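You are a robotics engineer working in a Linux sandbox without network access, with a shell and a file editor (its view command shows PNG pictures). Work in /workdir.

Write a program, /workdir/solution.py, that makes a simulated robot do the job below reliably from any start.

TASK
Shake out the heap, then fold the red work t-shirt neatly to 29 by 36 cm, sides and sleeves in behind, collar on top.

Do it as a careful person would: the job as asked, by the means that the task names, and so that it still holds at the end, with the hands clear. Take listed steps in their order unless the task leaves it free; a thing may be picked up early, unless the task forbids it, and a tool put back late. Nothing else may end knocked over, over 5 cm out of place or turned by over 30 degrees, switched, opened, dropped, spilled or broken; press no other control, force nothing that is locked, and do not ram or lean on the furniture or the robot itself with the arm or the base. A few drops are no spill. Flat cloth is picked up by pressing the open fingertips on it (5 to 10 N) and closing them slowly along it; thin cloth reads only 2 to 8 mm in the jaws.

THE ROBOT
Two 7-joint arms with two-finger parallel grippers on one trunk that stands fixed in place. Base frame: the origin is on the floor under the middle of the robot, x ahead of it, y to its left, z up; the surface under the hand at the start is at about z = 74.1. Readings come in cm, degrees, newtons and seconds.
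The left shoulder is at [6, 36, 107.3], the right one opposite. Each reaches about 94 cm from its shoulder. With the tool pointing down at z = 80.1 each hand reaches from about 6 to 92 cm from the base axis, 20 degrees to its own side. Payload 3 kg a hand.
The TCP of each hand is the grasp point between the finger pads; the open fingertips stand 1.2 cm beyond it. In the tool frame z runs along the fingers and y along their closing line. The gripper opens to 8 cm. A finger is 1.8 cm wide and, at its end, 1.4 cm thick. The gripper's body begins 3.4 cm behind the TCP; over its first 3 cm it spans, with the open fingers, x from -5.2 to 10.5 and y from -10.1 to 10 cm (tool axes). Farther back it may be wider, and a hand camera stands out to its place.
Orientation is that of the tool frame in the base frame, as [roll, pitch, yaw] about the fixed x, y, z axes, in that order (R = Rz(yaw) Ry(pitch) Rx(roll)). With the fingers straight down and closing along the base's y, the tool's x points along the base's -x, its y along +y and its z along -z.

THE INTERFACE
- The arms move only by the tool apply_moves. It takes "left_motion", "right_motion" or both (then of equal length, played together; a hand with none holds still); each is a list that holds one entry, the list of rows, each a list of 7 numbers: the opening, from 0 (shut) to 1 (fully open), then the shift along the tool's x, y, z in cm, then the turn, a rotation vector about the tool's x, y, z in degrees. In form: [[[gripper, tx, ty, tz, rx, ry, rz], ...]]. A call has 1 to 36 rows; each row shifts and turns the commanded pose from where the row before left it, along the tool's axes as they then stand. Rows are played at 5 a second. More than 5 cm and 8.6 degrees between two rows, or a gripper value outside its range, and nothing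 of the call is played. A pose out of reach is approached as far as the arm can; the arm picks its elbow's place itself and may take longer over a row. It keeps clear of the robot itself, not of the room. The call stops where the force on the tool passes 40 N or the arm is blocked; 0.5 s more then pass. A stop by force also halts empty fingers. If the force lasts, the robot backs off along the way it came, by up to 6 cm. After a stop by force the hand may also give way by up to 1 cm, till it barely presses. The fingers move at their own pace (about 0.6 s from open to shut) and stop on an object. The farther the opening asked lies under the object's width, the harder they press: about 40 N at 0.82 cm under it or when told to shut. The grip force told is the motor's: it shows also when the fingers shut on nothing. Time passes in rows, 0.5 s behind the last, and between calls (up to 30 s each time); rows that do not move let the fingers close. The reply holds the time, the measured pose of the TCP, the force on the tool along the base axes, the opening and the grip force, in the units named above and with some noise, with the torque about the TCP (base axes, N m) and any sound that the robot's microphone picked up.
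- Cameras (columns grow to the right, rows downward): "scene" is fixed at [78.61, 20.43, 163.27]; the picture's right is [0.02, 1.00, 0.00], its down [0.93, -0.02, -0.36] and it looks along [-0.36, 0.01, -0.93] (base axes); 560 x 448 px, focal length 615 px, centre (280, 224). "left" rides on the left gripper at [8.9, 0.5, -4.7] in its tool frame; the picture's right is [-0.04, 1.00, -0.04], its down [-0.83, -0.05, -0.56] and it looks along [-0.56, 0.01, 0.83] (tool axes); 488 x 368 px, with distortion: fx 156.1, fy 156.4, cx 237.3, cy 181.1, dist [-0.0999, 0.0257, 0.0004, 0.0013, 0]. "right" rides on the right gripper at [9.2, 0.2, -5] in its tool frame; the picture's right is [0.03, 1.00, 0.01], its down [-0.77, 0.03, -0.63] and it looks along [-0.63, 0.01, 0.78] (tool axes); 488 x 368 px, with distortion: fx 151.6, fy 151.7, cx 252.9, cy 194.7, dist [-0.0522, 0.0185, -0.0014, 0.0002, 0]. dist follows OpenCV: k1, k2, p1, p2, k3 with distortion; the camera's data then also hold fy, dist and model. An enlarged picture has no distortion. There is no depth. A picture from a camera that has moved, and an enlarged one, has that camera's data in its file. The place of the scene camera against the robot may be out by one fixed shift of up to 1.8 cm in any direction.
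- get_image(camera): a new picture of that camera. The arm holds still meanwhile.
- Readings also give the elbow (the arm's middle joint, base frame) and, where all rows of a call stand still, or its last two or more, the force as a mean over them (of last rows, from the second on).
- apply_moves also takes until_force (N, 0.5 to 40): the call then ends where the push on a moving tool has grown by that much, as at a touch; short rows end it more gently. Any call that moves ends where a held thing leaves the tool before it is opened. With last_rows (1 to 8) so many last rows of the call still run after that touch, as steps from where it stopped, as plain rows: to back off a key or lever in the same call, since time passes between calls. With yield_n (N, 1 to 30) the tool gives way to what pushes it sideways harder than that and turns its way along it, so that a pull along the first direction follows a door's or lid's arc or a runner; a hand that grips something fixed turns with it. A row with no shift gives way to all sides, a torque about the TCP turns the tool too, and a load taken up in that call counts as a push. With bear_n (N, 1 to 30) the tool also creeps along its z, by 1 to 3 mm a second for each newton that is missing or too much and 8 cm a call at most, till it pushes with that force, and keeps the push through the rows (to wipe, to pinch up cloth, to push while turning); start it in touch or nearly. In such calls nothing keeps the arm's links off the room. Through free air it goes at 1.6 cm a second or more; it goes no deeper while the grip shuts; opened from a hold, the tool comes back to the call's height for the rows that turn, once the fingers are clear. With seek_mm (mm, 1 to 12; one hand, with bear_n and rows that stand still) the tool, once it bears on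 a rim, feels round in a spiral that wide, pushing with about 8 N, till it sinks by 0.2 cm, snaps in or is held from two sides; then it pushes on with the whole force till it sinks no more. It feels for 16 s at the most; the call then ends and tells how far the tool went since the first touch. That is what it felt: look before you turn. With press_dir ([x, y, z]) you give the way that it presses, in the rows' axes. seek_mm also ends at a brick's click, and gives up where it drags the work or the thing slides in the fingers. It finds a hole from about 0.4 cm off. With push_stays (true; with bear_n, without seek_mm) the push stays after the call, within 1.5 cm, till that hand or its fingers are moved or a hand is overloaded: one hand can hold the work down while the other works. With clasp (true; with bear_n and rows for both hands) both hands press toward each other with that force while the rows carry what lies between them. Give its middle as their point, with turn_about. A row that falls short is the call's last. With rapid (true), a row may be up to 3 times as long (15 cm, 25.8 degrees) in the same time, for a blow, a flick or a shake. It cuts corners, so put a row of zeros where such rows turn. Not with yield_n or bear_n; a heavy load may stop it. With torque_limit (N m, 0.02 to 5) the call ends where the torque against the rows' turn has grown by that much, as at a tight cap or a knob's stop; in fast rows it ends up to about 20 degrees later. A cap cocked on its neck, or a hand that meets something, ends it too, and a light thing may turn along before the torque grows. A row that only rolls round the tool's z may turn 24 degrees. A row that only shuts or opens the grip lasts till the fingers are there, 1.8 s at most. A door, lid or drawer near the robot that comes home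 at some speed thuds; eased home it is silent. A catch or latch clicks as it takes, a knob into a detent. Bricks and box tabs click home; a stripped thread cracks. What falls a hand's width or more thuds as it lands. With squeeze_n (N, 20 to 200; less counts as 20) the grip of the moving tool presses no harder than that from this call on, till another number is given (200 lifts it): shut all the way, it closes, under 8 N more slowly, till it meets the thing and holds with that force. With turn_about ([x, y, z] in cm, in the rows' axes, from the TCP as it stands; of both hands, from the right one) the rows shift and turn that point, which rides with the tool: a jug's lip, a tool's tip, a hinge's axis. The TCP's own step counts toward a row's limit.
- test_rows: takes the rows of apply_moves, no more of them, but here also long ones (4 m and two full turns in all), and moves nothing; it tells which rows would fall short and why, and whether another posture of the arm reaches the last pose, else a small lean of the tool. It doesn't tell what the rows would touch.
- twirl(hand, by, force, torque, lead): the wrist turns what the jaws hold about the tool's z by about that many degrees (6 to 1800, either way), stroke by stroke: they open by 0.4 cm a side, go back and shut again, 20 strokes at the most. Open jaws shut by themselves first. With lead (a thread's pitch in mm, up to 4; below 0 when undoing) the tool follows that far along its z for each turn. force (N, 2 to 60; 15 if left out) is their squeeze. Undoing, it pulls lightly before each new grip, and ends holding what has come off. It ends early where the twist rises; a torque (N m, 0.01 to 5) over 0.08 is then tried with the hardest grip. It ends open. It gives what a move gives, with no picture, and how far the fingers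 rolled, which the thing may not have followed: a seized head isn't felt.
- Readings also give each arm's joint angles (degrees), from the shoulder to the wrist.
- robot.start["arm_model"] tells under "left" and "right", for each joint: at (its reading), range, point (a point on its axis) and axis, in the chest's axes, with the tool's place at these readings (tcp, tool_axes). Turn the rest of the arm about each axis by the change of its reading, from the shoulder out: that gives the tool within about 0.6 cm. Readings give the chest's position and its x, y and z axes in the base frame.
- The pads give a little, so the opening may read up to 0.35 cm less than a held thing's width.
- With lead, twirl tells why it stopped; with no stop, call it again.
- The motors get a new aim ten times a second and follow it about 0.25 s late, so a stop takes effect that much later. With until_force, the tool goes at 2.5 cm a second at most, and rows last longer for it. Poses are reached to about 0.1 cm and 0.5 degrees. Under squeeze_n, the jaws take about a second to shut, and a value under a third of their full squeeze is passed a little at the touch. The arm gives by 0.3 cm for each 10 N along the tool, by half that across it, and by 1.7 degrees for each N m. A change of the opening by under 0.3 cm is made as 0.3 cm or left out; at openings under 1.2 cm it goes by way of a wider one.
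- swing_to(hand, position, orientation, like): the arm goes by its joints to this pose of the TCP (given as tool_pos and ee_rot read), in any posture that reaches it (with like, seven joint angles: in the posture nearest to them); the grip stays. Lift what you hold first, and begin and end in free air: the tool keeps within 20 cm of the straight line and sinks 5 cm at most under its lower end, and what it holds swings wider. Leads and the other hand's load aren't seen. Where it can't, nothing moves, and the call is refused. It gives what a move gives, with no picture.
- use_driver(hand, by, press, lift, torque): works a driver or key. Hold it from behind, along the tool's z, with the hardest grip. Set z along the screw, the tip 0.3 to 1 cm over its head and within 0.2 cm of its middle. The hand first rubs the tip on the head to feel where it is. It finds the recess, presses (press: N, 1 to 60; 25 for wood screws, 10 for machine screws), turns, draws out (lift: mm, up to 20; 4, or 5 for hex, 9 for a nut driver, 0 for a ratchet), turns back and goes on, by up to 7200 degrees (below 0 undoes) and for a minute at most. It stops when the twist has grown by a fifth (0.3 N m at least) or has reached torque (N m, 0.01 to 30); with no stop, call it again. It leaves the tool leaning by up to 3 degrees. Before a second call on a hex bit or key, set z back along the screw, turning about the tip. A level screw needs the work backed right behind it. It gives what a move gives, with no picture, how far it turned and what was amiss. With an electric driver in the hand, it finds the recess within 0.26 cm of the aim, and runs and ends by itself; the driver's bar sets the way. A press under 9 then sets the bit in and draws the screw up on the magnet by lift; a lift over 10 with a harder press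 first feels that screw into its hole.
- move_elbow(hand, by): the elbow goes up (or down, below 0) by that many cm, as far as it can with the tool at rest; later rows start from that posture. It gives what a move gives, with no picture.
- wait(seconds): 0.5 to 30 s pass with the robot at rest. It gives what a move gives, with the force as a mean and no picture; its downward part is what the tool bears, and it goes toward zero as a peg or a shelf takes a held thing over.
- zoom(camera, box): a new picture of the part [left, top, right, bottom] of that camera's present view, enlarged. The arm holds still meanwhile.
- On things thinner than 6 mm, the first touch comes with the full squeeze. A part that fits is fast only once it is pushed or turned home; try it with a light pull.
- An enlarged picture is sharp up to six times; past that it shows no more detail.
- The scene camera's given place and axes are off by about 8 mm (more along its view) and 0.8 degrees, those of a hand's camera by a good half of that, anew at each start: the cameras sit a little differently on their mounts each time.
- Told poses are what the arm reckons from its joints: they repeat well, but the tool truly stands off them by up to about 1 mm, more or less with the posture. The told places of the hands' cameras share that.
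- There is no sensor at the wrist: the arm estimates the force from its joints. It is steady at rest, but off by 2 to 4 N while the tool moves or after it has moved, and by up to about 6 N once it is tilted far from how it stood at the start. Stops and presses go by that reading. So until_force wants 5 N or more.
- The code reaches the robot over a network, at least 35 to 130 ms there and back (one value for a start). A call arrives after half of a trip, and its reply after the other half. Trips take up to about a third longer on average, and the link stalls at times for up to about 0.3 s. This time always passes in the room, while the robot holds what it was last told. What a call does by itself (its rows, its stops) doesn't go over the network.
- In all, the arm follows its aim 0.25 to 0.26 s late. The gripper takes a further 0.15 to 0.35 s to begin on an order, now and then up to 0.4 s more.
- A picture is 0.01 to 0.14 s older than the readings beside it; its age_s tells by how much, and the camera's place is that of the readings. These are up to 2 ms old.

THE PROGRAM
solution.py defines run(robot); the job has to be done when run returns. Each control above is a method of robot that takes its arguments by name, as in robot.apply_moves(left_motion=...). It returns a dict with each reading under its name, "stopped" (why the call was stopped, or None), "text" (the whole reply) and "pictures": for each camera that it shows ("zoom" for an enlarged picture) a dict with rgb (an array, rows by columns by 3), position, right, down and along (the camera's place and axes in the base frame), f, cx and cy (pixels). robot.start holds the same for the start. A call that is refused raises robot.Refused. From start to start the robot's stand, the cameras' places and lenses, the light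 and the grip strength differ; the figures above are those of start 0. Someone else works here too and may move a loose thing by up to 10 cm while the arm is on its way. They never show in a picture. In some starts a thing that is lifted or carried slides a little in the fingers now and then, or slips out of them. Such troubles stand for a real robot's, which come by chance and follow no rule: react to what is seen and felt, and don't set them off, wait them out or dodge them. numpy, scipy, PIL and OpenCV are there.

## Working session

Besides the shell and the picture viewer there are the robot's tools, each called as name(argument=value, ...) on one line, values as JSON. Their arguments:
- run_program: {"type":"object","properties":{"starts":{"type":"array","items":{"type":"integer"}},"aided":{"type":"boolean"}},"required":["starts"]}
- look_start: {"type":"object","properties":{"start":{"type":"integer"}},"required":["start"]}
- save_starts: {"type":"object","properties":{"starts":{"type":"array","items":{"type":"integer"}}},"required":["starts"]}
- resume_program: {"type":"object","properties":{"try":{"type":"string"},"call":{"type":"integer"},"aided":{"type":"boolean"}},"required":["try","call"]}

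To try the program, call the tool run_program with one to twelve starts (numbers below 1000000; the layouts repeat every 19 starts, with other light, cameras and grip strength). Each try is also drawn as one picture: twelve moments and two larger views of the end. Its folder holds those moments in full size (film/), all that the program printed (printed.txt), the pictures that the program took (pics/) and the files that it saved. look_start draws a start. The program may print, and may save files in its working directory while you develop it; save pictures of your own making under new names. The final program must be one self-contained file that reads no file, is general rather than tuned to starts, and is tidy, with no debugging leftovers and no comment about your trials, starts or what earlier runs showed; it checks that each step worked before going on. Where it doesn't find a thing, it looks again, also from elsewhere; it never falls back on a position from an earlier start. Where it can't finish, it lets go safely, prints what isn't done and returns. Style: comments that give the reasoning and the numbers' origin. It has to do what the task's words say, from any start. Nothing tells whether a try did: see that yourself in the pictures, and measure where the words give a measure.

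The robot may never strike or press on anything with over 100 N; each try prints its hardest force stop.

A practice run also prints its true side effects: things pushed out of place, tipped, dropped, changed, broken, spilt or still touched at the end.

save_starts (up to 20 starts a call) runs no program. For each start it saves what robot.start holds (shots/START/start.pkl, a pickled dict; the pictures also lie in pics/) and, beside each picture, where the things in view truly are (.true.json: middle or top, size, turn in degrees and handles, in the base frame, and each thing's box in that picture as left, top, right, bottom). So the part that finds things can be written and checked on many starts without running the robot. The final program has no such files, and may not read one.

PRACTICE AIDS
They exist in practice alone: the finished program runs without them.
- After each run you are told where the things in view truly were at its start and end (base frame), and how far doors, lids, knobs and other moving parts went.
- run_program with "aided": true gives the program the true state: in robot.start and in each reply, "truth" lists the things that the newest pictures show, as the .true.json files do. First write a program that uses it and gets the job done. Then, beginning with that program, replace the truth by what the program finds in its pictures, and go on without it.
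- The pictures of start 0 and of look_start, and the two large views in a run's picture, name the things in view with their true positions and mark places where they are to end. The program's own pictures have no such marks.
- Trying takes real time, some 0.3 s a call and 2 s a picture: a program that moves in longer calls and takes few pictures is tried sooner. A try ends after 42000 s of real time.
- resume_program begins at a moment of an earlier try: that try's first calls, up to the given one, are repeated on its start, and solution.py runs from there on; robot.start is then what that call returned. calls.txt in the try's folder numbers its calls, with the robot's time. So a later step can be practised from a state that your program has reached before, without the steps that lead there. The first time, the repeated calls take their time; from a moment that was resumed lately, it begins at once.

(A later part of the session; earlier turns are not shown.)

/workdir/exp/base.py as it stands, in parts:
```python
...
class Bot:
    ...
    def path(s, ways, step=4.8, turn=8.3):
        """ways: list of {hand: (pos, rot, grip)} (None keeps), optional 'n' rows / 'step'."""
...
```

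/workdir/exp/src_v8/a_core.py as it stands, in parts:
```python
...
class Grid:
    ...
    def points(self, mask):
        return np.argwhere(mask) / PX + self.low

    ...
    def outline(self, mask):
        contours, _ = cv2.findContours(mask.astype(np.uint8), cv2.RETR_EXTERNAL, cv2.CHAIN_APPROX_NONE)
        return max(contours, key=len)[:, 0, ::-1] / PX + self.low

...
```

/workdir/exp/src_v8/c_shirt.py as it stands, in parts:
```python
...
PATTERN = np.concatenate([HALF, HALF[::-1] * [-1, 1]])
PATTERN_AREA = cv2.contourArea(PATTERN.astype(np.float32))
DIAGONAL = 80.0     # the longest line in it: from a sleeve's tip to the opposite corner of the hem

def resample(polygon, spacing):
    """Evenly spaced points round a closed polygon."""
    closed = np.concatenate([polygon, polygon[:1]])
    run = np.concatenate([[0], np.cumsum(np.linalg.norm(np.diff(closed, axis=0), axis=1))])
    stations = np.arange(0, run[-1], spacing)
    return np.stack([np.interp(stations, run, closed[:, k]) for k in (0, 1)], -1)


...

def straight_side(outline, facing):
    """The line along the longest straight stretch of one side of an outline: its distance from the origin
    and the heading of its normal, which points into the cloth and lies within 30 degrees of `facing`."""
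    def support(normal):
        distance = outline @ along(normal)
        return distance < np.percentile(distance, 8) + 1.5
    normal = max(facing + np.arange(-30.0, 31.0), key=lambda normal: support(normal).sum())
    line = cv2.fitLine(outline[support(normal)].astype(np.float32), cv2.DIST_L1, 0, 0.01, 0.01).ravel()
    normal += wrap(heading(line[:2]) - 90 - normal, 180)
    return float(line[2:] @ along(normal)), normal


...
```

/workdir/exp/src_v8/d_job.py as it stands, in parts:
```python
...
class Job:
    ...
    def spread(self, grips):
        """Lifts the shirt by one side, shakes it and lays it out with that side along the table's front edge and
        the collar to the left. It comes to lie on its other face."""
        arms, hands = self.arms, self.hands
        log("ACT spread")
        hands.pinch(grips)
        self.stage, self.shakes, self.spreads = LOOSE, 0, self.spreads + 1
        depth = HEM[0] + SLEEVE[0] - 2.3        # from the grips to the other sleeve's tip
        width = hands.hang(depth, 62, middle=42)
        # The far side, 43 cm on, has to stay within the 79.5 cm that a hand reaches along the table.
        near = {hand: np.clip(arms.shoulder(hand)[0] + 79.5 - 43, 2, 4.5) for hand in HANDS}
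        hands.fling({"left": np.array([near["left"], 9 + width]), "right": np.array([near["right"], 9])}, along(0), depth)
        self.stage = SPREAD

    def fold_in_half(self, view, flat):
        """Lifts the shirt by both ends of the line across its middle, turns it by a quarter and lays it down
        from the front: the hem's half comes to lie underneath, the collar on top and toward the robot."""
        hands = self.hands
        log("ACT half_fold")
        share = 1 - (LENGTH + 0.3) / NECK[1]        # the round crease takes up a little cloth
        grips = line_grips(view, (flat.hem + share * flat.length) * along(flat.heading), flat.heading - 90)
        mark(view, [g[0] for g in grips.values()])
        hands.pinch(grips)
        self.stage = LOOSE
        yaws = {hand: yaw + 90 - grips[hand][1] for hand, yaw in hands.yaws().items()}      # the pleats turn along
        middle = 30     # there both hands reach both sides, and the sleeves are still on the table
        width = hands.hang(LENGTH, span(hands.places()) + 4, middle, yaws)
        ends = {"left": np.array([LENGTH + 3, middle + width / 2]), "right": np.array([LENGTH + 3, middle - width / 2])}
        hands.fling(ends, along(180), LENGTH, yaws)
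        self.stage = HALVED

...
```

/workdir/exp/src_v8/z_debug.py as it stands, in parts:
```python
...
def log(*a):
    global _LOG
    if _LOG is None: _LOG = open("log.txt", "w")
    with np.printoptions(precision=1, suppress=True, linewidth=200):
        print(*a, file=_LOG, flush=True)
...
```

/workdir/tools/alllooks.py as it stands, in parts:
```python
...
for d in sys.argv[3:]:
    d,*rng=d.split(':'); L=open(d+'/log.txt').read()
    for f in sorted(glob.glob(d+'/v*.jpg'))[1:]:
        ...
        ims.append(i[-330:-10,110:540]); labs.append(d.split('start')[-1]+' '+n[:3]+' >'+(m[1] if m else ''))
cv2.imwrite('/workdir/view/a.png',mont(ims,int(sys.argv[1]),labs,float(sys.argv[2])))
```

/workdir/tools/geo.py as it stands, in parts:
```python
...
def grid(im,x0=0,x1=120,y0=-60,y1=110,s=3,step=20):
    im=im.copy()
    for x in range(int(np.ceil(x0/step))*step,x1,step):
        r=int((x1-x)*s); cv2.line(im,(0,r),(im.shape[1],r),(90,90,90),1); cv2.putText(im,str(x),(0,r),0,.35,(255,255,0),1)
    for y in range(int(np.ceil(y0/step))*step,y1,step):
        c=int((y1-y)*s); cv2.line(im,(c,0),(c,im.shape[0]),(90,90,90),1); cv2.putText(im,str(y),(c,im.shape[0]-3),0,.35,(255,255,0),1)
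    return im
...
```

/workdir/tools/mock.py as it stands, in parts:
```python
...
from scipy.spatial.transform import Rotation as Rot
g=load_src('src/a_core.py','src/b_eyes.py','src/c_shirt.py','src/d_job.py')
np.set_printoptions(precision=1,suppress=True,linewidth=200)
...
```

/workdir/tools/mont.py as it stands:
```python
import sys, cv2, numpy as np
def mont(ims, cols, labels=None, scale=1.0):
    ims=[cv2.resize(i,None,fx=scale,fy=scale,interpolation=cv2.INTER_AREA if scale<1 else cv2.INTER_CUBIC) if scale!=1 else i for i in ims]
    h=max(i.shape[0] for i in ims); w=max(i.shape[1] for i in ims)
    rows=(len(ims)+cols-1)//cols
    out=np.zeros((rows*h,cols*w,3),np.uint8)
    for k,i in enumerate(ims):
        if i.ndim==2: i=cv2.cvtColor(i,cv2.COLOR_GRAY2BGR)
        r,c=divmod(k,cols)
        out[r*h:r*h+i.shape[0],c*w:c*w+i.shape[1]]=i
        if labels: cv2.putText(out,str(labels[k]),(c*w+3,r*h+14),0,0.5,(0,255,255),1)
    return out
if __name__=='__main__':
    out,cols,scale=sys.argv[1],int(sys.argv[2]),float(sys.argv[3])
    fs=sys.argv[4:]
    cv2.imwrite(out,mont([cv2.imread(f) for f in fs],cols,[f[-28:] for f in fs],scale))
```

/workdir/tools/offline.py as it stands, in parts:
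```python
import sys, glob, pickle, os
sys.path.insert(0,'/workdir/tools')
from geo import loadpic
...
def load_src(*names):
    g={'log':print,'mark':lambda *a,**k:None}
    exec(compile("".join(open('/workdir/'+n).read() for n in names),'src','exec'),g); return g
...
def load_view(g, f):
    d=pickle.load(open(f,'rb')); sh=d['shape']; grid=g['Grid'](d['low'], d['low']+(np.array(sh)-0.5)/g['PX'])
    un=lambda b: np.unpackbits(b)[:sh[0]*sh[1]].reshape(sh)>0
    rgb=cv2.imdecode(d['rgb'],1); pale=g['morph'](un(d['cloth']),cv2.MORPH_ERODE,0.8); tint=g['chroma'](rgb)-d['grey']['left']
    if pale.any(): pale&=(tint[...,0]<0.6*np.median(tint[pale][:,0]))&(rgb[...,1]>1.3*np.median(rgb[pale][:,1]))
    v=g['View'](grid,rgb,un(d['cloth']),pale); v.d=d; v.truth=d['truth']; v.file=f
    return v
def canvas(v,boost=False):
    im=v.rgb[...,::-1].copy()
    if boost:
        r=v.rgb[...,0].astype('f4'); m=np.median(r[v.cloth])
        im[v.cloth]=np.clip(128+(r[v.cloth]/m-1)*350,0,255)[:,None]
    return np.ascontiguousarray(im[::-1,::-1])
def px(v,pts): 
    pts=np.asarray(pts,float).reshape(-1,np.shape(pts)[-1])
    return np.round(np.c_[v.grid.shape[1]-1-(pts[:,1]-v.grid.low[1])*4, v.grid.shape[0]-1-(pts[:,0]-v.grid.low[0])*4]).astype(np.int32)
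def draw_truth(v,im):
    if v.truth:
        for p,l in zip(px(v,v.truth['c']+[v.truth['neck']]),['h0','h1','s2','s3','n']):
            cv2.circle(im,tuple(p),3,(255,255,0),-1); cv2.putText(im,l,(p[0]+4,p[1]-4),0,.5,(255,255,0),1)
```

```bash
cd /workdir && cat > tools/twist.py <<'EOF'
"""for every spread from an open lay: gaps, forces, twist before and after"""
import sys,re; sys.path.insert(0,'/workdir/tools')
from offline import *
g=load_src('src/a_core.py','src/b_eyes.py','src/c_shirt.py'); g['log']=lambda *a:None
def twist(v):
    if v.area<0.72*g['PATTERN_AREA'] or not v.truth: return None
    o=g['resample'](v.grid.outline(v.cloth),0.5); hem,h=g['straight_side'](o,90)
    up=o@g['along'](h)-hem; ac=o@g['along'](h-90); band=(up>1.5)&(up<8)
    c=np.array(v.truth['c'])[:2,:2]@g['along'](h-90)
    body=(up>30)&(up<38); mid=(ac[body].max()+ac[body].min())/2
    pr=np.median(v.grid.points(v.pale)@g['along'](h-90))-mid if v.face_up else np.nan
    pl=up.max()-(np.median(v.grid.points(v.pale)@g['along'](h))-hem) if v.face_up else np.nan
    return dict(far=ac[band].max()-c.max(),near=c.min()-ac[band].min(),open=v.truth['open'],pr=pr,pl=pl,neck=np.array(v.truth['neck'][:2])@g['along'](h-90)-mid)
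f=lambda t:'      (diag)                                  ' if t is None else 'far %4.1f near %4.1f neck %4.1f pr %4.1f/%4.1f op %.2f'%(t['far'],t['near'],t['neck'],t['pr'],t['pl'],t['open'])
for d in sys.argv[1:]:
    L=open(d+'/log.txt').read(); parts=re.split(r'  VIEW (v\d+_c\d+)',L); print('==',d)
    for i in range(1,len(parts)-2,2):
        t=parts[i+1]
        if 'ACT spread' not in t or 'MISHAP' in t or 'INJECT' in t: continue
        pre=t[:t.index('/hang/')]
        m=re.findall(r'^      ([lr]) \[.*?, ([-\d.]+)\] F \[.*?, ([-\d.]+)\] gap ([\d.]+)',pre,re.M)[-2:]
        a,b=(twist(load_view(g,f'{d}/{parts[k]}.pkl')) for k in (i,i+2))
        print(parts[i][:3],f(a),'|',' '.join(f'{x[0]} z{x[1]} F{float(x[2]):4.1f} g{float(x[3]):.2f}' for x in m),'B' if 'BARE' in pre else ' ','|',f(b))
EOF
python tools/twist.py runs/019_start* runs/014_start* runs/018_start*
```

```text
== runs/019_start200
v06       (diag)                                   | l z1.5 F 8.5 g0.32 r z1.5 F10.7 g0.49   | far  1.0 near 10.8 neck -3.6 pr -1.3/23.6 op 0.76
v07 far  1.0 near 10.8 neck -3.6 pr -1.3/23.6 op 0.76 | l z1.5 F 6.0 g0.32 r z1.5 F 5.0 g0.35   | far -0.1 near  3.8 neck -1.8 pr  nan/ nan op 0.83
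v08 far -0.1 near  3.8 neck -1.8 pr  nan/ nan op 0.83 | l z1.4 F 3.3 g0.32 r z1.6 F 6.0 g0.32   | far  0.2 near  4.6 neck -1.0 pr -0.5/22.5 op 0.87
== runs/019_start201
v04       (diag)                                   | l z1.4 F 7.2 g0.38 r z1.5 F 8.3 g0.62   | far  1.7 near 11.3 neck -4.6 pr -1.7/23.1 op 0.73
v05 far  1.7 near 11.3 neck -4.6 pr -1.7/23.1 op 0.73 | l z1.5 F 5.5 g0.80 r z1.5 F 7.2 g0.41   | far  0.4 near  4.3 neck -2.1 pr  nan/ nan op 0.86
v06 far  0.4 near  4.3 neck -2.1 pr  nan/ nan op 0.86 | l z1.5 F 2.9 g0.35 r z1.5 F 5.3 g0.41   | far  4.6 near  3.0 neck -3.2 pr -2.7/22.8 op 0.85
v09       (diag)                                   | l z1.4 F 4.3 g0.35 r z1.5 F 6.4 g0.50   | far  2.0 near  2.3 neck -2.0 pr  0.7/21.0 op 0.83
v10 far  2.0 near  2.3 neck -2.0 pr  0.7/21.0 op 0.83 | l z1.5 F 6.5 g0.36 r z1.5 F 6.7 g0.53   | far  2.3 near  3.0 neck -2.3 pr  nan/ nan op 0.84
v11 far  2.3 near  3.0 neck -2.3 pr  nan/ nan op 0.84 | l z1.5 F 3.8 g0.36 r z1.5 F 4.3 g0.41   | far  5.1 near  2.0 neck -2.5 pr  0.9/21.3 op 0.86
v16       (diag)                                   | l z1.5 F 6.0 g0.83 r z1.4 F 6.7 g0.76   | far 14.2 near 15.4 neck  1.3 pr -3.8/43.2 op 0.76
== runs/019_start202
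v04       (diag)                                   | l z1.5 F 0.4 g0.34 r z1.4 F 0.8 g0.27 B | far  1.8 near  3.3 neck  0.1 pr  0.2/22.5 op 0.88
== runs/019_start203
v09       (diag)                                   | l z1.5 F 2.0 g0.32 r z1.4 F 4.6 g0.45   | far -0.1 near  3.2 neck -1.7 pr  nan/ nan op 0.83
v10 far -0.1 near  3.2 neck -1.7 pr  nan/ nan op 0.83 | l z1.5 F 4.0 g0.32 r z1.6 F 4.0 g0.35   | far  0.8 near  2.9 neck -3.5 pr -1.2/22.6 op 0.87
v20       (diag)                                   | l z1.4 F 3.1 g0.35 r z1.4 F-0.7 g0.42 B | far  2.7 near  5.1 neck -2.4 pr  nan/ nan op 0.83
v21 far  2.7 near  5.1 neck -2.4 pr  nan/ nan op 0.83 | l z1.5 F 1.4 g0.34 r z1.5 F 3.1 g0.35   | far  1.5 near  2.9 neck -2.6 pr -0.2/22.2 op 0.89
== runs/019_start204
v07       (diag)                                   | l z1.4 F 7.0 g0.33 r z1.4 F 1.2 g0.41 B | far  2.5 near  0.2 neck  0.2 pr -1.7/21.6 op 0.89
v16       (diag)                                   | l z1.5 F 3.4 g0.33 r z1.5 F 9.1 g0.26   | far  1.8 near  0.6 neck -1.8 pr  nan/ nan op 0.88
v17 far  1.8 near  0.6 neck -1.8 pr  nan/ nan op 0.88 | l z1.5 F 5.2 g0.33 r z1.5 F 7.2 g0.37   | far  0.3 near  1.7 neck -1.8 pr -1.0/22.7 op 0.88
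== runs/019_start205
v04       (diag)                                   | l z1.4 F 5.0 g0.32 r z1.6 F 9.6 g0.70   | far  1.0 near  4.3 neck -5.0 pr -0.5/21.9 op 0.77
v05 far  1.0 near  4.3 neck -5.0 pr -0.5/21.9 op 0.77 | l z1.5 F 3.0 g0.35 r z1.4 F 5.2 g0.35   | far  3.4 near  2.3 neck -1.1 pr  nan/ nan op 0.88
v06 far  3.4 near  2.3 neck -1.1 pr  nan/ nan op 0.88 | l z1.4 F 2.7 g0.34 r z1.5 F 4.6 g0.42   | far  5.9 near  1.5 neck -3.2 pr -0.6/22.0 op 0.87
== runs/019_start206
v04       (diag)                                   | l z1.4 F 3.7 g0.31 r z1.4 F 4.1 g0.46   | far  6.3 near  8.0 neck -3.5 pr -1.5/22.6 op 0.75
v05 far  6.3 near  8.0 neck -3.5 pr -1.5/22.6 op 0.75 | l z1.4 F 7.2 g0.31 r z1.6 F 8.0 g0.33   | far  8.5 near  5.9 neck -4.1 pr  nan/ nan op 0.80
v06 far  8.5 near  5.9 neck -4.1 pr  nan/ nan op 0.80 | l z1.4 F 3.9 g0.33 r z1.5 F 6.0 g0.35   | far  4.0 near  2.9 neck -3.2 pr -0.6/21.8 op 0.81
v09       (diag)                                   | l z1.4 F 5.0 g0.40 r z1.7 F 8.0 g0.46   | far  3.6 near  4.8 neck -4.7 pr -0.4/20.9 op 0.77
v10 far  3.6 near  4.8 neck -4.7 pr -0.4/20.9 op 0.77 | l z1.4 F 5.7 g0.33 r z1.5 F 6.0 g0.33   | far  3.4 near  4.0 neck -1.9 pr  nan/ nan op 0.85
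v11 far  3.4 near  4.0 neck -1.9 pr  nan/ nan op 0.85 | l z1.4 F 5.1 g0.33 r z1.4 F 4.9 g0.37   | far  4.5 near  2.4 neck -2.8 pr  1.6/20.6 op 0.83
v14       (diag)                                   | l z1.4 F 5.7 g0.53 r z1.4 F 0.3 g0.37 B | far  3.8 near  3.3 neck -3.0 pr  0.8/20.1 op 0.83
v15 far  3.8 near  3.3 neck -3.0 pr  0.8/20.1 op 0.83 | l z1.4 F 3.3 g0.33 r z1.6 F 3.5 g0.33   | far  4.2 near  4.7 neck -2.8 pr  nan/ nan op 0.84
v16 far  4.2 near  4.7 neck -2.8 pr  nan/ nan op 0.84 | l z1.4 F 5.0 g0.33 r z1.5 F 3.4 g0.51   | far  5.1 near  3.4 neck -2.4 pr  1.5/20.9 op 0.83
v22       (diag)                                   | l z1.5 F 4.4 g0.35 r z1.4 F 3.8 g0.53   | far  0.4 near  7.9 neck -2.9 pr -0.0/23.1 op 0.74
v23 far  0.4 near  7.9 neck -2.9 pr -0.0/23.1 op 0.74 | l z1.5 F 4.6 g0.35 r z1.4 F 5.5 g0.42   | far  0.3 near  4.2 neck -2.6 pr  nan/ nan op 0.84
v24 far  0.3 near  4.2 neck -2.6 pr  nan/ nan op 0.84 | l z1.4 F 4.5 g0.46 r z1.4 F 4.6 g0.35   | far  0.7 near  2.0 neck -0.6 pr -0.1/22.6 op 0.86
== runs/019_start207
v11       (diag)                                   | l z1.5 F 4.4 g0.33 r z1.5 F 4.3 g0.45   | far  1.2 near  3.6 neck -2.5 pr -0.4/22.6 op 0.84
v12 far  1.2 near  3.6 neck -2.5 pr -0.4/22.6 op 0.84 | l z1.5 F 6.3 g0.33 r z1.5 F 2.5 g0.33   | far  1.2 near  1.7 neck -2.5 pr  nan/ nan op 0.85
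v13 far  1.2 near  1.7 neck -2.5 pr  nan/ nan op 0.85 | l z1.4 F 5.9 g0.33 r z1.5 F 3.7 g0.36   | far  3.8 near -0.9 neck -3.4 pr -0.9/21.3 op 0.85
v16       (diag)                                   | l z1.5 F 8.0 g0.33 r z1.5 F 7.5 g0.87   |       (diag)                                  
v17       (diag)                                   | l z1.5 F 5.7 g0.36 r z1.4 F 3.8 g0.36   | far  5.9 near  1.4 neck -1.9 pr  nan/ nan op 0.84
v18 far  5.9 near  1.4 neck -1.9 pr  nan/ nan op 0.84 | l z1.5 F 4.7 g0.33 r z1.4 F 4.0 g0.42   | far  4.7 near  0.8 neck -3.8 pr  0.6/20.2 op 0.84
v21       (diag)                                   | l z1.5 F 4.6 g0.33 r z1.4 F-0.8 g0.42 B | far  3.6 near  1.6 neck -2.5 pr  1.5/16.5 op 0.81
v22 far  3.6 near  1.6 neck -2.5 pr  1.5/16.5 op 0.81 | l z1.5 F 5.3 g0.42 r z1.4 F 2.3 g0.36   | far  3.7 near  1.5 neck -1.5 pr  nan/ nan op 0.81
v23 far  3.7 near  1.5 neck -1.5 pr  nan/ nan op 0.81 | l z1.6 F 4.8 g0.27 r z1.4 F 2.5 g0.39   | far  9.7 near  0.8 neck -2.9 pr  3.7/18.5 op 0.77
== runs/019_start208
v04       (diag)                                   | l z1.4 F 5.4 g0.38 r z1.4 F 4.6 g0.47   | far  1.4 near  2.5 neck  1.3 pr  1.3/22.7 op 0.86
== runs/019_start209
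v04       (diag)                                   | l z1.5 F 2.7 g0.34 r z1.4 F 5.7 g0.53   | far  1.3 near  3.1 neck -6.3 pr -0.4/24.1 op 0.81
v05 far  1.3 near  3.1 neck -6.3 pr -0.4/24.1 op 0.81 | l z1.5 F 3.4 g0.36 r z1.5 F 6.6 g0.41   | far  1.8 near  3.2 neck -1.4 pr  nan/ nan op 0.91
v11       (diag)                                   | l z1.5 F 4.2 g0.34 r z1.4 F 3.4 g0.38   | far  0.4 near  5.1 neck -0.9 pr  0.5/22.1 op 0.85
== runs/019_start210
v04       (diag)                                   | l z1.4 F 7.4 g0.38 r z1.4 F 7.4 g0.38   | far  1.1 near  5.2 neck -1.2 pr -0.1/22.5 op 0.81
v05 far  1.1 near  5.2 neck -1.2 pr -0.1/22.5 op 0.81 | l z1.5 F 5.4 g0.35 r z1.5 F 4.4 g0.43   | far  2.0 near  2.5 neck -2.2 pr  nan/ nan op 0.84
v06 far  2.0 near  2.5 neck -2.2 pr  nan/ nan op 0.84 | l z1.5 F 4.1 g0.35 r z1.5 F 6.7 g0.46   | far  1.5 near  3.2 neck -1.8 pr  0.0/22.8 op 0.87
== runs/019_start211
v04       (diag)                                   | l z1.5 F 3.4 g0.33 r z1.4 F 0.4 g0.45 B | far 11.9 near  5.7 neck -4.9 pr -5.7/23.5 op 0.76
v05 far 11.9 near  5.7 neck -4.9 pr -5.7/23.5 op 0.76 | l z1.7 F 2.7 g0.36 r z1.6 F 5.4 g0.36   | far  1.6 near  6.2 neck -5.3 pr  nan/ nan op 0.79
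v06 far  1.6 near  6.2 neck -5.3 pr  nan/ nan op 0.79 | l z1.7 F 2.6 g0.42 r z1.5 F 5.1 g0.36   | far  2.5 near  1.3 neck -2.5 pr -0.5/22.9 op 0.89
v15       (diag)                                   | l z1.4 F 3.0 g0.36 r z1.4 F-1.3 g0.39 B | far  1.1 near  3.3 neck -6.6 pr -1.5/23.4 op 0.77
v16 far  1.1 near  3.3 neck -6.6 pr -1.5/23.4 op 0.77 | l z1.6 F 2.8 g0.36 r z1.4 F 3.9 g0.33   | far  1.9 near  2.2 neck -2.2 pr  nan/ nan op 0.88
v17 far  1.9 near  2.2 neck -2.2 pr  nan/ nan op 0.88 | l z1.7 F 3.1 g0.51 r z1.4 F 2.4 g0.33   | far  4.7 near  1.6 neck -2.0 pr  0.2/22.4 op 0.87
== runs/014_start101
v04       (diag)                                   | l z1.6 F 7.3 g0.86 r z1.6 F 5.2 g0.36   | far  2.4 near  2.0 neck -0.8 pr  nan/ nan op 0.79
v05 far  2.4 near  2.0 neck -0.8 pr  nan/ nan op 0.79 | l z1.5 F 3.7 g0.33 r z1.6 F 5.9 g0.34   | far  2.4 near  1.6 neck -3.0 pr  0.2/20.4 op 0.87
== runs/014_start104
v04       (diag)                                   | l z1.5 F 2.5 g0.36 r z1.3 F 1.7 g0.49   | far  1.1 near  0.9 neck -2.3 pr -0.4/22.9 op 0.80
v05 far  1.1 near  0.9 neck -2.3 pr -0.4/22.9 op 0.80 | l z1.5 F 4.3 g0.33 r z1.5 F 1.5 g0.36   | far  0.2 near  4.0 neck -1.9 pr  nan/ nan op 0.86
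v06 far  0.2 near  4.0 neck -1.9 pr  nan/ nan op 0.86 | l z1.5 F 3.7 g0.33 r z1.5 F 2.5 g0.82   | far  2.3 near  2.0 neck  0.5 pr  0.9/22.8 op 0.89
== runs/014_start105
v06       (diag)                                   | l z1.4 F 2.0 g0.51 r z1.4 F 5.7 g0.64   | far -0.5 near  3.1 neck -3.3 pr -0.9/22.9 op 0.79
v07 far -0.5 near  3.1 neck -3.3 pr -0.9/22.9 op 0.79 | l z1.4 F 2.3 g0.39 r z1.5 F 6.8 g0.35   | far -0.6 near  3.7 neck -3.6 pr  nan/ nan op 0.84
v08 far -0.6 near  3.7 neck -3.6 pr  nan/ nan op 0.84 | l z1.4 F 3.1 g0.37 r z1.5 F 5.9 g0.46   | far -0.0 near  1.5 neck -1.1 pr -0.7/22.1 op 0.87
v09 far -0.0 near  1.5 neck -1.1 pr -0.7/22.1 op 0.87 | l z1.4 F 1.3 g0.32 r z1.8 F 5.7 g0.37   | far  1.3 near  3.4 neck -2.5 pr  nan/ nan op 0.84
v10 far  1.3 near  3.4 neck -2.5 pr  nan/ nan op 0.84 | l z1.4 F 2.5 g0.37 r z1.6 F 5.8 g0.35   | far  1.5 near  0.6 neck -3.6 pr -1.3/21.2 op 0.85
== runs/014_start108
v05       (diag)                                   | l z1.5 F 3.2 g0.34 r z1.4 F 3.3 g0.42   | far  3.8 near -0.4 neck -3.8 pr  nan/ nan op 0.77
v06 far  3.8 near -0.4 neck -3.8 pr  nan/ nan op 0.77 | l z1.5 F 3.6 g0.36 r z1.7 F 5.2 g0.83   | far  5.7 near  3.5 neck -5.8 pr -6.6/22.9 op 0.74
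v07 far  5.7 near  3.5 neck -5.8 pr -6.6/22.9 op 0.74 | l z1.5 F 3.1 g0.39 r z1.8 F 3.1 g0.60   | far  4.4 near 10.5 neck -0.4 pr  nan/ nan op 0.72
v12       (diag)                                   | l z1.5 F 3.3 g0.34 r z1.3 F 3.6 g0.36   | far  2.4 near  2.7 neck -1.5 pr  nan/ nan op 0.85
v13 far  2.4 near  2.7 neck -1.5 pr  nan/ nan op 0.85 | l z1.5 F 1.5 g0.42 r z1.7 F 4.4 g0.36   | far  2.5 near  3.4 neck -1.2 pr -0.4/22.8 op 0.86
== runs/014_start109
v11       (diag)                                   | l z1.5 F 3.3 g0.32 r z1.4 F-0.6 g0.36 B | far -0.2 near  4.7 neck -2.5 pr  nan/ nan op 0.83
v12 far -0.2 near  4.7 neck -2.5 pr  nan/ nan op 0.83 | l z1.5 F 3.9 g0.38 r z1.5 F 4.5 g0.32   | far  0.8 near  3.1 neck -2.0 pr -0.6/22.5 op 0.87
== runs/014_start110
v08       (diag)                                   | l z1.5 F 5.2 g0.33 r z1.3 F 3.5 g0.36   | far  2.8 near  1.1 neck -0.2 pr  0.9/22.5 op 0.88
== runs/014_start111
== runs/014_start113
v08       (diag)                                   | l z1.4 F 2.8 g0.36 r z1.4 F-2.1 g0.43 B | far  0.6 near  1.5 neck  0.4 pr  1.2/22.7 op 0.87
== runs/014_start115
v06       (diag)                                   | l z1.5 F 2.5 g0.47 r z1.4 F 2.5 g0.42   | far  0.7 near  2.6 neck  0.3 pr  1.0/22.2 op 0.85
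== runs/014_start116
v04       (diag)                                   | l z1.5 F 2.9 g0.35 r z1.4 F-0.5 g0.32 B | far  3.5 near 10.1 neck -3.4 pr  0.1/23.6 op 0.84
== runs/014_start117
v08       (diag)                                   | l z1.5 F 2.3 g0.32 r z1.4 F-1.2 g0.40 B | far  0.8 near -0.1 neck -1.0 pr -1.5/22.2 op 0.87
v09 far  0.8 near -0.1 neck -1.0 pr -1.5/22.2 op 0.87 | l z1.5 F 3.3 g0.32 r z1.4 F 3.8 g0.86   | far  2.2 near  4.5 neck -3.0 pr  nan/ nan op 0.86
v10 far  2.2 near  4.5 neck -3.0 pr  nan/ nan op 0.86 | l z1.5 F 2.2 g0.36 r z1.4 F 5.7 g0.40   | far  3.6 near  3.5 neck -1.3 pr  0.9/22.0 op 0.86
== runs/014_start118
v04       (diag)                                   | l z1.4 F 3.9 g0.36 r z1.4 F 1.0 g0.36 B | far  1.0 near  3.3 neck -0.8 pr  0.6/22.7 op 0.86
v09       (diag)                                   | l z1.4 F 3.6 g0.33 r z1.4 F-0.5 g0.36 B | far 10.6 near  0.8 neck -0.9 pr  nan/ nan op 0.81
v10 far 10.6 near  0.8 neck -0.9 pr  nan/ nan op 0.81 | l z1.4 F 2.2 g0.36 r z1.5 F 6.2 g0.42   | far  0.8 near  5.3 neck -2.6 pr -0.5/23.0 op 0.85
v11 far  0.8 near  5.3 neck -2.6 pr -0.5/23.0 op 0.85 | l z1.4 F 2.1 g0.39 r z1.4 F 3.6 g0.24   | far -0.2 near  1.7 neck  1.3 pr  nan/ nan op 0.87
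v12 far -0.2 near  1.7 neck  1.3 pr  nan/ nan op 0.87 | l z1.4 F 3.9 g0.36 r z1.5 F 3.5 g0.27   | far  1.7 near  4.0 neck -1.1 pr -0.7/22.1 op 0.87
== runs/018_start100
v04       (diag)                                   | l z1.5 F 5.4 g0.32 r z1.4 F 2.7 g0.40 B | far  1.1 near  8.6 neck -4.1 pr -1.6/23.9 op 0.80
v05 far  1.1 near  8.6 neck -4.1 pr -1.6/23.9 op 0.80 | l z1.5 F 2.8 g0.32 r z1.5 F 6.8 g0.32   | far  0.7 near  0.8 neck -0.9 pr  nan/ nan op 0.89
v06 far  0.7 near  0.8 neck -0.9 pr  nan/ nan op 0.89 | l z1.5 F 5.8 g0.32 r z1.5 F 5.6 g0.40   | far  1.0 near  2.5 neck -0.7 pr  0.6/23.4 op 0.91
v13       (diag)                                   | l z1.4 F 4.4 g0.40 r z1.4 F 2.9 g0.32 B | far  0.4 near  1.7 neck  0.6 pr  nan/ nan op 0.88
v14 far  0.4 near  1.7 neck  0.6 pr  nan/ nan op 0.88 | l z1.5 F 6.6 g0.36 r z1.7 F 6.4 g0.32   | far  0.5 near  2.6 neck -2.3 pr -0.6/23.0 op 0.87
== runs/018_start102
== runs/018_start103
v06       (diag)                                   | l z1.6 F 7.7 g0.34 r z1.4 F 6.6 g0.41   | far  2.1 near  2.3 neck -3.6 pr -3.2/22.1 op 0.80
v07 far  2.1 near  2.3 neck -3.6 pr -3.2/22.1 op 0.80 | l z1.4 F 5.4 g0.36 r z1.5 F 4.8 g0.37   | far  1.1 near  1.1 neck -1.7 pr  nan/ nan op 0.87
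v08 far  1.1 near  1.1 neck -1.7 pr  nan/ nan op 0.87 | l z1.4 F 4.6 g0.41 r z1.5 F 3.9 g0.48   | far  0.6 near  2.0 neck  0.4 pr  0.2/22.3 op 0.90
v14       (diag)                                   | l z1.5 F 4.7 g0.44 r z1.7 F 4.5 g0.41   | far  1.4 near  4.3 neck -1.9 pr  nan/ nan op 0.83
v15 far  1.4 near  4.3 neck -1.9 pr  nan/ nan op 0.83 | l z1.4 F 2.6 g0.42 r z1.5 F 4.8 g0.37   | far  2.4 near  3.3 neck -1.6 pr  2.0/21.6 op 0.88
== runs/018_start106
v06       (diag)                                   | l z1.4 F 4.9 g0.37 r z1.5 F 8.0 g0.34   | far  0.7 near  5.8 neck -5.0 pr  nan/ nan op 0.79
v07 far  0.7 near  5.8 neck -5.0 pr  nan/ nan op 0.79 | l z1.5 F 5.9 g0.31 r z1.5 F 4.7 g0.41   | far  0.4 near -1.1 neck -2.0 pr -0.4/22.6 op 0.91
v14       (diag)                                   | l z1.4 F 5.8 g0.34 r z1.5 F 7.7 g0.31   | far  1.7 near -1.0 neck -1.4 pr  nan/ nan op 0.86
v15 far  1.7 near -1.0 neck -1.4 pr  nan/ nan op 0.86 | l z1.4 F 4.0 g0.34 r z1.5 F 6.4 g0.31   | far  1.9 near  0.6 neck -2.5 pr  0.1/23.1 op 0.87
== runs/018_start107
v09       (diag)                                   | l z1.4 F 6.5 g0.31 r z1.4 F 0.5 g0.37 B | far  1.7 near  1.0 neck -2.4 pr  nan/ nan op 0.85
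v10 far  1.7 near  1.0 neck -2.4 pr  nan/ nan op 0.85 | l z1.7 F 4.7 g0.37 r z1.4 F 2.2 g0.37   | far  0.5 near -0.8 neck -2.7 pr -1.7/21.9 op 0.90
v12 far  0.5 near -0.8 neck -4.0 pr -4.1/22.0 op 0.82 | l z1.5 F 4.1 g0.34 r z1.4 F 1.7 g0.34   | far  0.8 near  1.9 neck -2.8 pr  nan/ nan op 0.88
v13 far  0.8 near  1.9 neck -2.8 pr  nan/ nan op 0.88 | l z1.6 F 5.8 g0.31 r z1.4 F 3.1 g0.31   | far  2.2 near  0.0 neck -3.3 pr -1.0/21.7 op 0.90
v19       (diag)                                   | l z1.4 F 5.2 g0.34 r z1.2 F 0.9 g0.47   | far  9.0 near  4.5 neck -5.6 pr  nan/ nan op 0.81
v20 far  9.0 near  4.5 neck -5.6 pr  nan/ nan op 0.81 | l z1.6 F 6.4 g0.34 r z1.5 F 5.9 g0.25   | far  5.1 near  4.8 neck -3.2 pr -1.8/22.1 op 0.85
v21 far  5.1 near  4.8 neck -3.2 pr -1.8/22.1 op 0.85 | l z1.4 F 5.8 g0.34 r z1.5 F 5.4 g0.40   | far  8.1 near  4.3 neck -3.1 pr  nan/ nan op 0.82
v22 far  8.1 near  4.3 neck -3.1 pr  nan/ nan op 0.82 | l z1.5 F 5.4 g0.47 r z1.4 F 4.3 g0.34   | far  7.9 near  5.5 neck -3.4 pr -0.5/20.7 op 0.82
v23 far  7.9 near  5.5 neck -3.4 pr -0.5/20.7 op 0.82 | l z1.4 F 5.8 g0.37 r z1.5 F 4.3 g0.47   | far  8.9 near  6.2 neck -2.3 pr  nan/ nan op 0.81
v24 far  8.9 near  6.2 neck -2.3 pr  nan/ nan op 0.81 | l z1.5 F 5.4 g0.37 r z1.4 F 2.4 g0.34   | far  8.8 near  7.8 neck -3.6 pr  2.9/18.4 op 0.80
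v25 far  8.8 near  7.8 neck -3.6 pr  2.9/18.4 op 0.80 | l z1.5 F 5.7 g0.34 r z1.5 F 4.0 g0.81   | far  9.8 near  7.2 neck -1.6 pr  nan/ nan op 0.81
v26 far  9.8 near  7.2 neck -1.6 pr  nan/ nan op 0.81 | l z1.5 F 7.9 g0.37 r z1.4 F 4.6 g0.34   | far  9.6 near  7.7 neck -3.8 pr  4.6/17.0 op 0.79
== runs/018_start112
v14       (diag)                                   | l z1.5 F 3.4 g0.31 r z1.4 F 0.2 g0.47 B |       (diag)                                  
v23       (diag)                                   | l z1.5 F 2.9 g0.31 r z1.4 F 5.5 g0.81   | far  5.9 near  7.4 neck -4.5 pr  nan/ nan op 0.74
v24 far  5.9 near  7.4 neck -4.5 pr  nan/ nan op 0.74 | l z1.5 F 4.4 g0.31 r z1.7 F 8.9 g0.42   | far  3.8 near  5.9 neck -2.8 pr -2.4/21.8 op 0.85
v25 far  3.8 near  5.9 neck -2.8 pr -2.4/21.8 op 0.85 | l z1.5 F 1.6 g0.31 r z1.4 F 4.4 g0.39   | far  3.6 near  4.2 neck -1.8 pr  nan/ nan op 0.82
v26 far  3.6 near  4.2 neck -1.8 pr  nan/ nan op 0.82 | l z1.5 F 4.5 g0.36 r z1.5 F 4.9 g0.36   | far  2.9 near  0.9 neck -2.1 pr  1.3/20.0 op 0.82
== runs/018_start114
v07       (diag)                                   | l z1.5 F 2.9 g0.35 r z1.4 F 3.5 g0.38   | far  0.2 near  7.7 neck -6.3 pr  nan/ nan op 0.71
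v08 far  0.2 near  7.7 neck -6.3 pr  nan/ nan op 0.71 | l z1.5 F 4.4 g0.41 r z1.5 F 2.7 g0.49   | far  1.5 near  4.0 neck -1.3 pr -1.6/22.2 op 0.87
v14       (diag)                                   | l z1.4 F 4.6 g0.32 r z1.4 F 1.2 g0.23 B | far  0.4 near  8.0 neck -1.6 pr  nan/ nan op 0.86
v15 far  0.4 near  8.0 neck -1.6 pr  nan/ nan op 0.86 | l z1.5 F 3.1 g0.35 r z1.5 F 4.9 g0.46   | far  0.2 near  3.7 neck -0.2 pr -0.3/22.5 op 0.87
== runs/018_start119
v07       (diag)                                   | l z1.5 F 7.1 g0.83 r z1.4 F 7.4 g0.26   | far  3.1 near  3.0 neck  1.7 pr  nan/ nan op 0.82
v08 far  3.1 near  3.0 neck  1.7 pr  nan/ nan op 0.82 | l z1.5 F 3.1 g0.39 r z1.5 F 5.3 g0.34   | far  5.1 near  1.6 neck -6.0 pr -1.9/22.0 op 0.83
v09 far  5.1 near  1.6 neck -6.0 pr -1.9/22.0 op 0.83 | l z1.5 F 2.2 g0.34 r z1.4 F 5.4 g0.75   | far  5.4 near  1.5 neck -3.1 pr  nan/ nan op 0.83
v10 far  5.4 near  1.5 neck -3.1 pr  nan/ nan op 0.83 | l z1.5 F 5.2 g0.39 r z1.4 F 3.5 g0.57   | far  5.5 near  0.5 neck -5.1 pr -1.9/21.2 op 0.83
v11 far  5.5 near  0.5 neck -5.1 pr -1.9/21.2 op 0.83 | l z1.5 F 3.4 g0.57 r z1.5 F 5.8 g0.83   | far  6.3 near  2.2 neck -3.6 pr  nan/ nan op 0.81
v12 far  6.3 near  2.2 neck -3.6 pr  nan/ nan op 0.81 | l z1.5 F 4.5 g0.39 r z1.5 F 2.6 g0.65   | far  7.8 near  4.2 neck -4.0 pr -0.3/21.5 op 0.83
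v22       (diag)                                   | l z1.5 F 4.8 g0.36 r z1.4 F 3.9 g0.83   | far  4.4 near  1.0 neck -4.6 pr  nan/ nan op 0.78
v26       (diag)                                   | l z1.5 F 4.0 g0.49 r z1.4 F 5.0 g0.44   | far  6.2 near  4.0 neck -7.0 pr -2.6/21.0 op 0.81
v27 far  6.2 near  4.0 neck -7.0 pr -2.6/21.0 op 0.81 | l z1.5 F 4.7 g0.36 r z1.7 F 5.0 g0.39   | far  3.3 near  3.7 neck -4.1 pr  nan/ nan op 0.81
v28 far  3.3 near  3.7 neck -4.1 pr  nan/ nan op 0.81 | l z1.6 F 1.7 g0.36 r z1.9 F 4.4 g0.94   | far  1.0 near  2.9 neck -6.5 pr -3.3/21.7 op 0.80
v29 far  1.0 near  2.9 neck -6.5 pr -3.3/21.7 op 0.80 | l z1.5 F 7.7 g0.47 r z1.4 F 3.8 g0.47   | far  2.5 near  2.3 neck -3.2 pr  nan/ nan op 0.87
v30 far  2.5 near  2.3 neck -3.2 pr  nan/ nan op 0.87 | l z1.5 F 4.6 g0.36 r z1.4 F 4.1 g0.36   | far  2.7 near  1.0 neck -3.5 pr  0.2/21.1 op 0.89
== runs/018_start14
v07       (diag)                                   | l z1.5 F 3.8 g0.33 r z1.4 F 0.5 g0.44 B | far  2.0 near  0.9 neck -2.1 pr -2.1/22.6 op 0.87
== runs/018_start2
v14       (diag)                                   | l z1.4 F 5.4 g0.34 r z1.4 F 6.7 g0.42   | far 13.5 near 10.6 neck  9.7 pr  2.8/19.8 op 0.73
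v19       (diag)                                   | l z1.4 F 4.0 g0.38 r z1.4 F 5.4 g0.65   | far 14.0 near  7.8 neck  9.5 pr  1.8/22.5 op 0.74
v22       (diag)                                   | l z1.4 F 4.9 g0.42 r z1.6 F10.3 g0.99   |       (diag)                                  
v25       (diag)                                   | l z1.4 F 4.9 g0.34 r z1.4 F 1.0 g0.53 B | far  7.7 near  3.9 neck -5.2 pr -2.2/21.5 op 0.78
v26 far  7.7 near  3.9 neck -5.2 pr -2.2/21.5 op 0.78 | l z1.7 F 6.2 g0.42 r z1.4 F 5.9 g0.80   | far  5.3 near  5.5 neck -4.3 pr  nan/ nan op 0.82
v27 far  5.3 near  5.5 neck -4.3 pr  nan/ nan op 0.82 | l z1.6 F 2.9 g0.34 r z1.4 F 5.5 g0.38   | far  4.9 near  2.5 neck -3.7 pr -0.1/21.3 op 0.86
== runs/018_start6
v08       (diag)                                   | l z1.4 F 3.3 g0.36 r z1.4 F 0.7 g0.29 B | far  4.9 near  2.4 neck -2.7 pr  0.8/21.0 op 0.85
v12       (diag)                                   | l z1.5 F 5.3 g0.26 r z1.4 F 4.2 g0.34   | far  3.9 near  3.8 neck -1.9 pr  nan/ nan op 0.88
v13 far  3.9 near  3.8 neck -1.9 pr  nan/ nan op 0.88 | l z1.5 F 2.9 g0.31 r z1.5 F 3.6 g0.34   | far  2.7 near  2.0 neck -2.1 pr  0.1/21.7 op 0.85
== runs/018_start9
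v04       (diag)                                   | l z1.4 F 3.2 g0.45 r z1.5 F 6.1 g0.90   | far 11.6 near  6.1 neck -5.0 pr -7.7/22.7 op 0.70
v05 far 11.6 near  6.1 neck -5.0 pr -7.7/22.7 op 0.70 | l z1.5 F 3.8 g0.35 r z1.5 F 9.2 g0.45   | far  8.4 near  7.3 neck -1.8 pr  nan/ nan op 0.79
v06 far  8.4 near  7.3 neck -1.8 pr  nan/ nan op 0.79 | l z1.5 F 4.6 g0.77 r z1.7 F 8.1 g0.86   | far  5.2 near  5.9 neck -7.5 pr -2.7/23.5 op 0.80
v13       (diag)                                   | l z1.5 F 1.8 g0.38 r z1.4 F 4.2 g0.35   | far -0.2 near  0.8 neck  1.7 pr  nan/ nan op 0.85
v14 far -0.2 near  0.8 neck  1.7 pr  nan/ nan op 0.85 | l z1.5 F 4.8 g0.42 r z1.4 F 4.7 g0.77   | far  6.8 near  3.6 neck -2.8 pr -1.9/22.7 op 0.82
v15 far  6.8 near  3.6 neck -2.8 pr -1.9/22.7 op 0.82 | l z1.5 F 2.3 g0.32 r z1.5 F 5.8 g0.86   | far -0.3 near  5.7 neck -1.7 pr  nan/ nan op 0.81
v16 far -0.3 near  5.7 neck -1.7 pr  nan/ nan op 0.81 | l z1.5 F 2.9 g0.54 r z1.5 F 4.8 g0.45   | far -0.4 near  3.6 neck -1.6 pr -1.0/22.9 op 0.84
```

```bash
cd /workdir && cat > tools/halves.py <<'EOF'
"""flat view and halved view side by side"""
import sys,re; sys.path.insert(0,'/workdir/tools')
from offline import *
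g=load_src('src/a_core.py','src/b_eyes.py','src/c_shirt.py'); g['log']=lambda *a:None
ims=[];labs=[]
for d in sys.argv[1:]:
    L=open(d+'/log.txt').read(); parts=re.split(r'  VIEW (v\d+_c\d+)',L)
    for i in range(1,len(parts)-2,2):
        t=parts[i+1]
        if 'ACT half_fold' not in t or 'MISHAP' in t or 'INJECT' in t: continue
        pre=t[:t.index('/hang/')]
        m=re.findall(r'^      ([lr]) \[([-\d.]+), ([-\d.]+), ([-\d.]+)\] F \[.*?, ([-\d.]+)\] gap ([\d.]+)',pre,re.M)[-2:]
        for k in (i,i+2):
            v=load_view(g,f'{d}/{parts[k]}.pkl'); im=canvas(v); draw_truth(v,im)
            if k==i:
                for p in px(v,[[float(x[1]),float(x[2])] for x in m]): cv2.circle(im,tuple(p),4,(255,0,255),-1)
            ims.append(im[-310:-30,190:540]); labs.append(d[5:]+' '+' '.join(x[5] for x in m))
cv2.imwrite('/workdir/view/a.png',mont(ims,6,labs,0.9))
EOF
python tools/halves.py runs/019_start202 runs/019_start208 runs/014_start113 runs/018_start14 runs/014_start115 runs/019_start204 runs/019_start205 runs/019_start210 runs/019_start200 runs/019_start203 runs/019_start201
```

```text
(no output)
```

View /workdir/view/a.png

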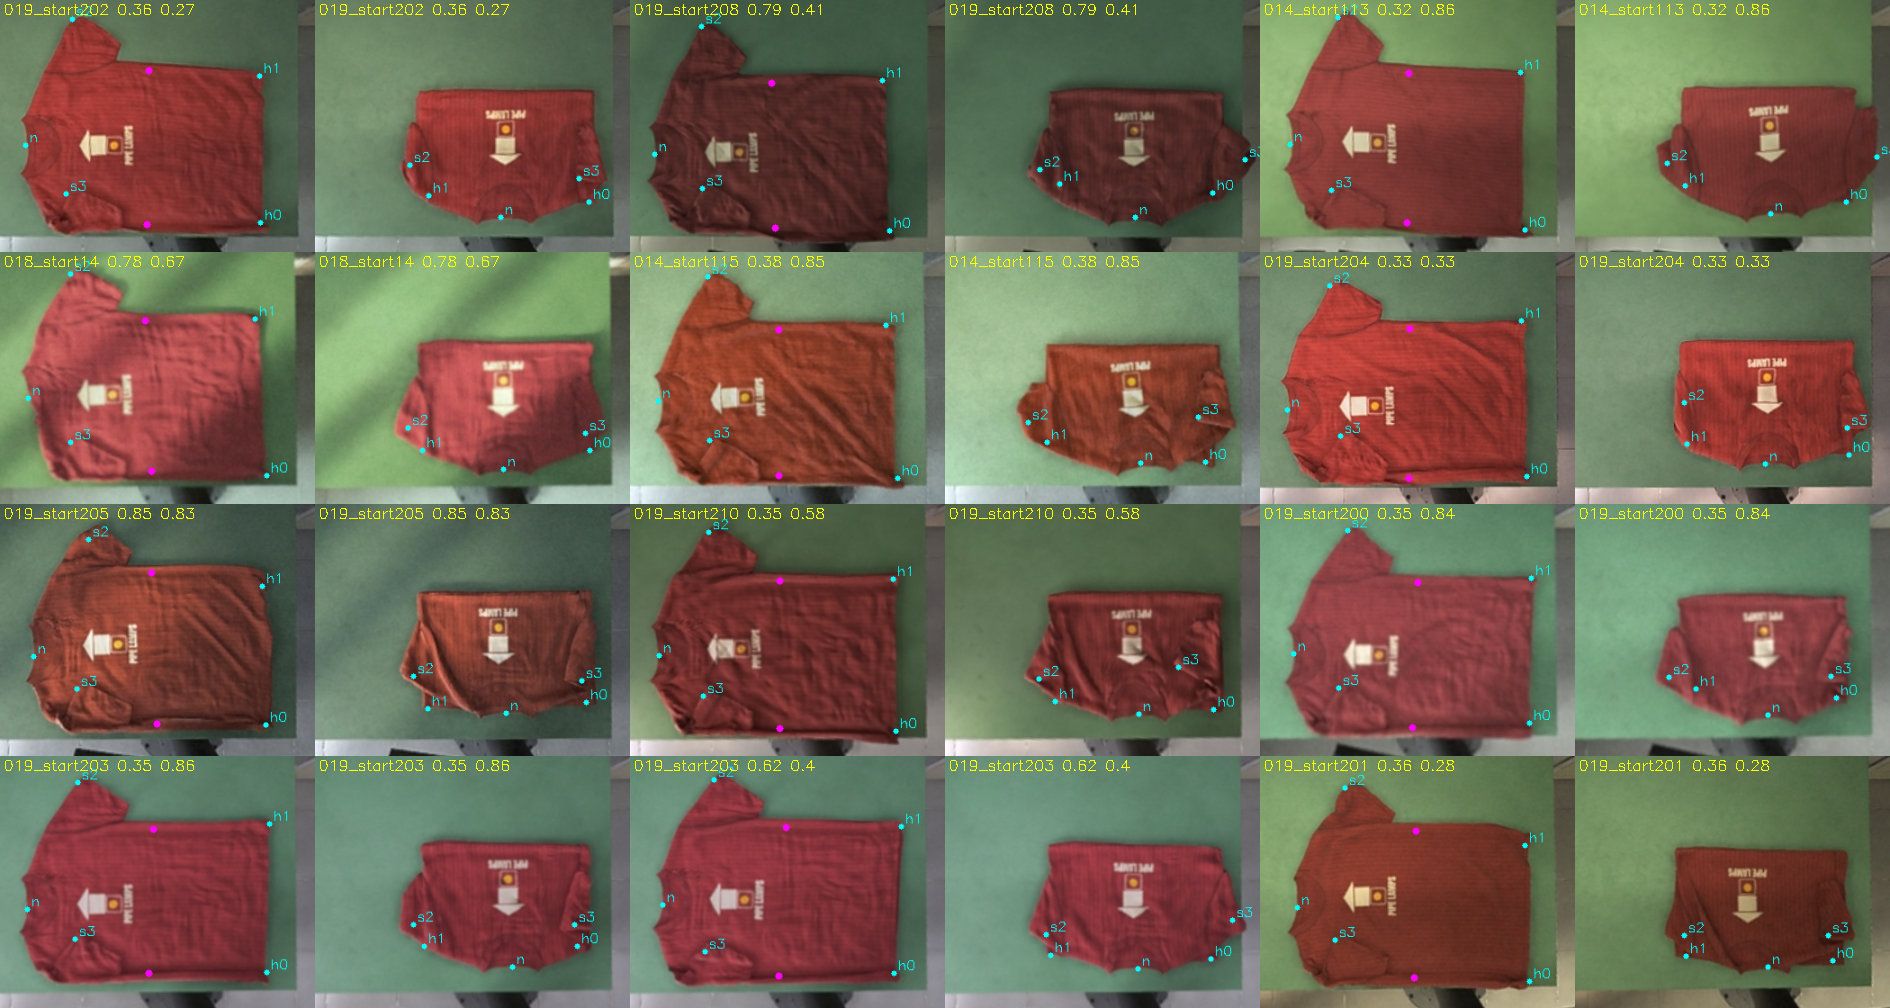

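```bash
cd /workdir && python tools/mont.py view/a.png 3 1.0 $(for s in 200 202 203 204 205 208 209 210 211; do echo runs/019_start$s/portrait.jpg; done); python -c "
import cv2; print(cv2.imread('/workdir/view/a.png').shape)"
```

```text
(1116, 1464, 3)
```

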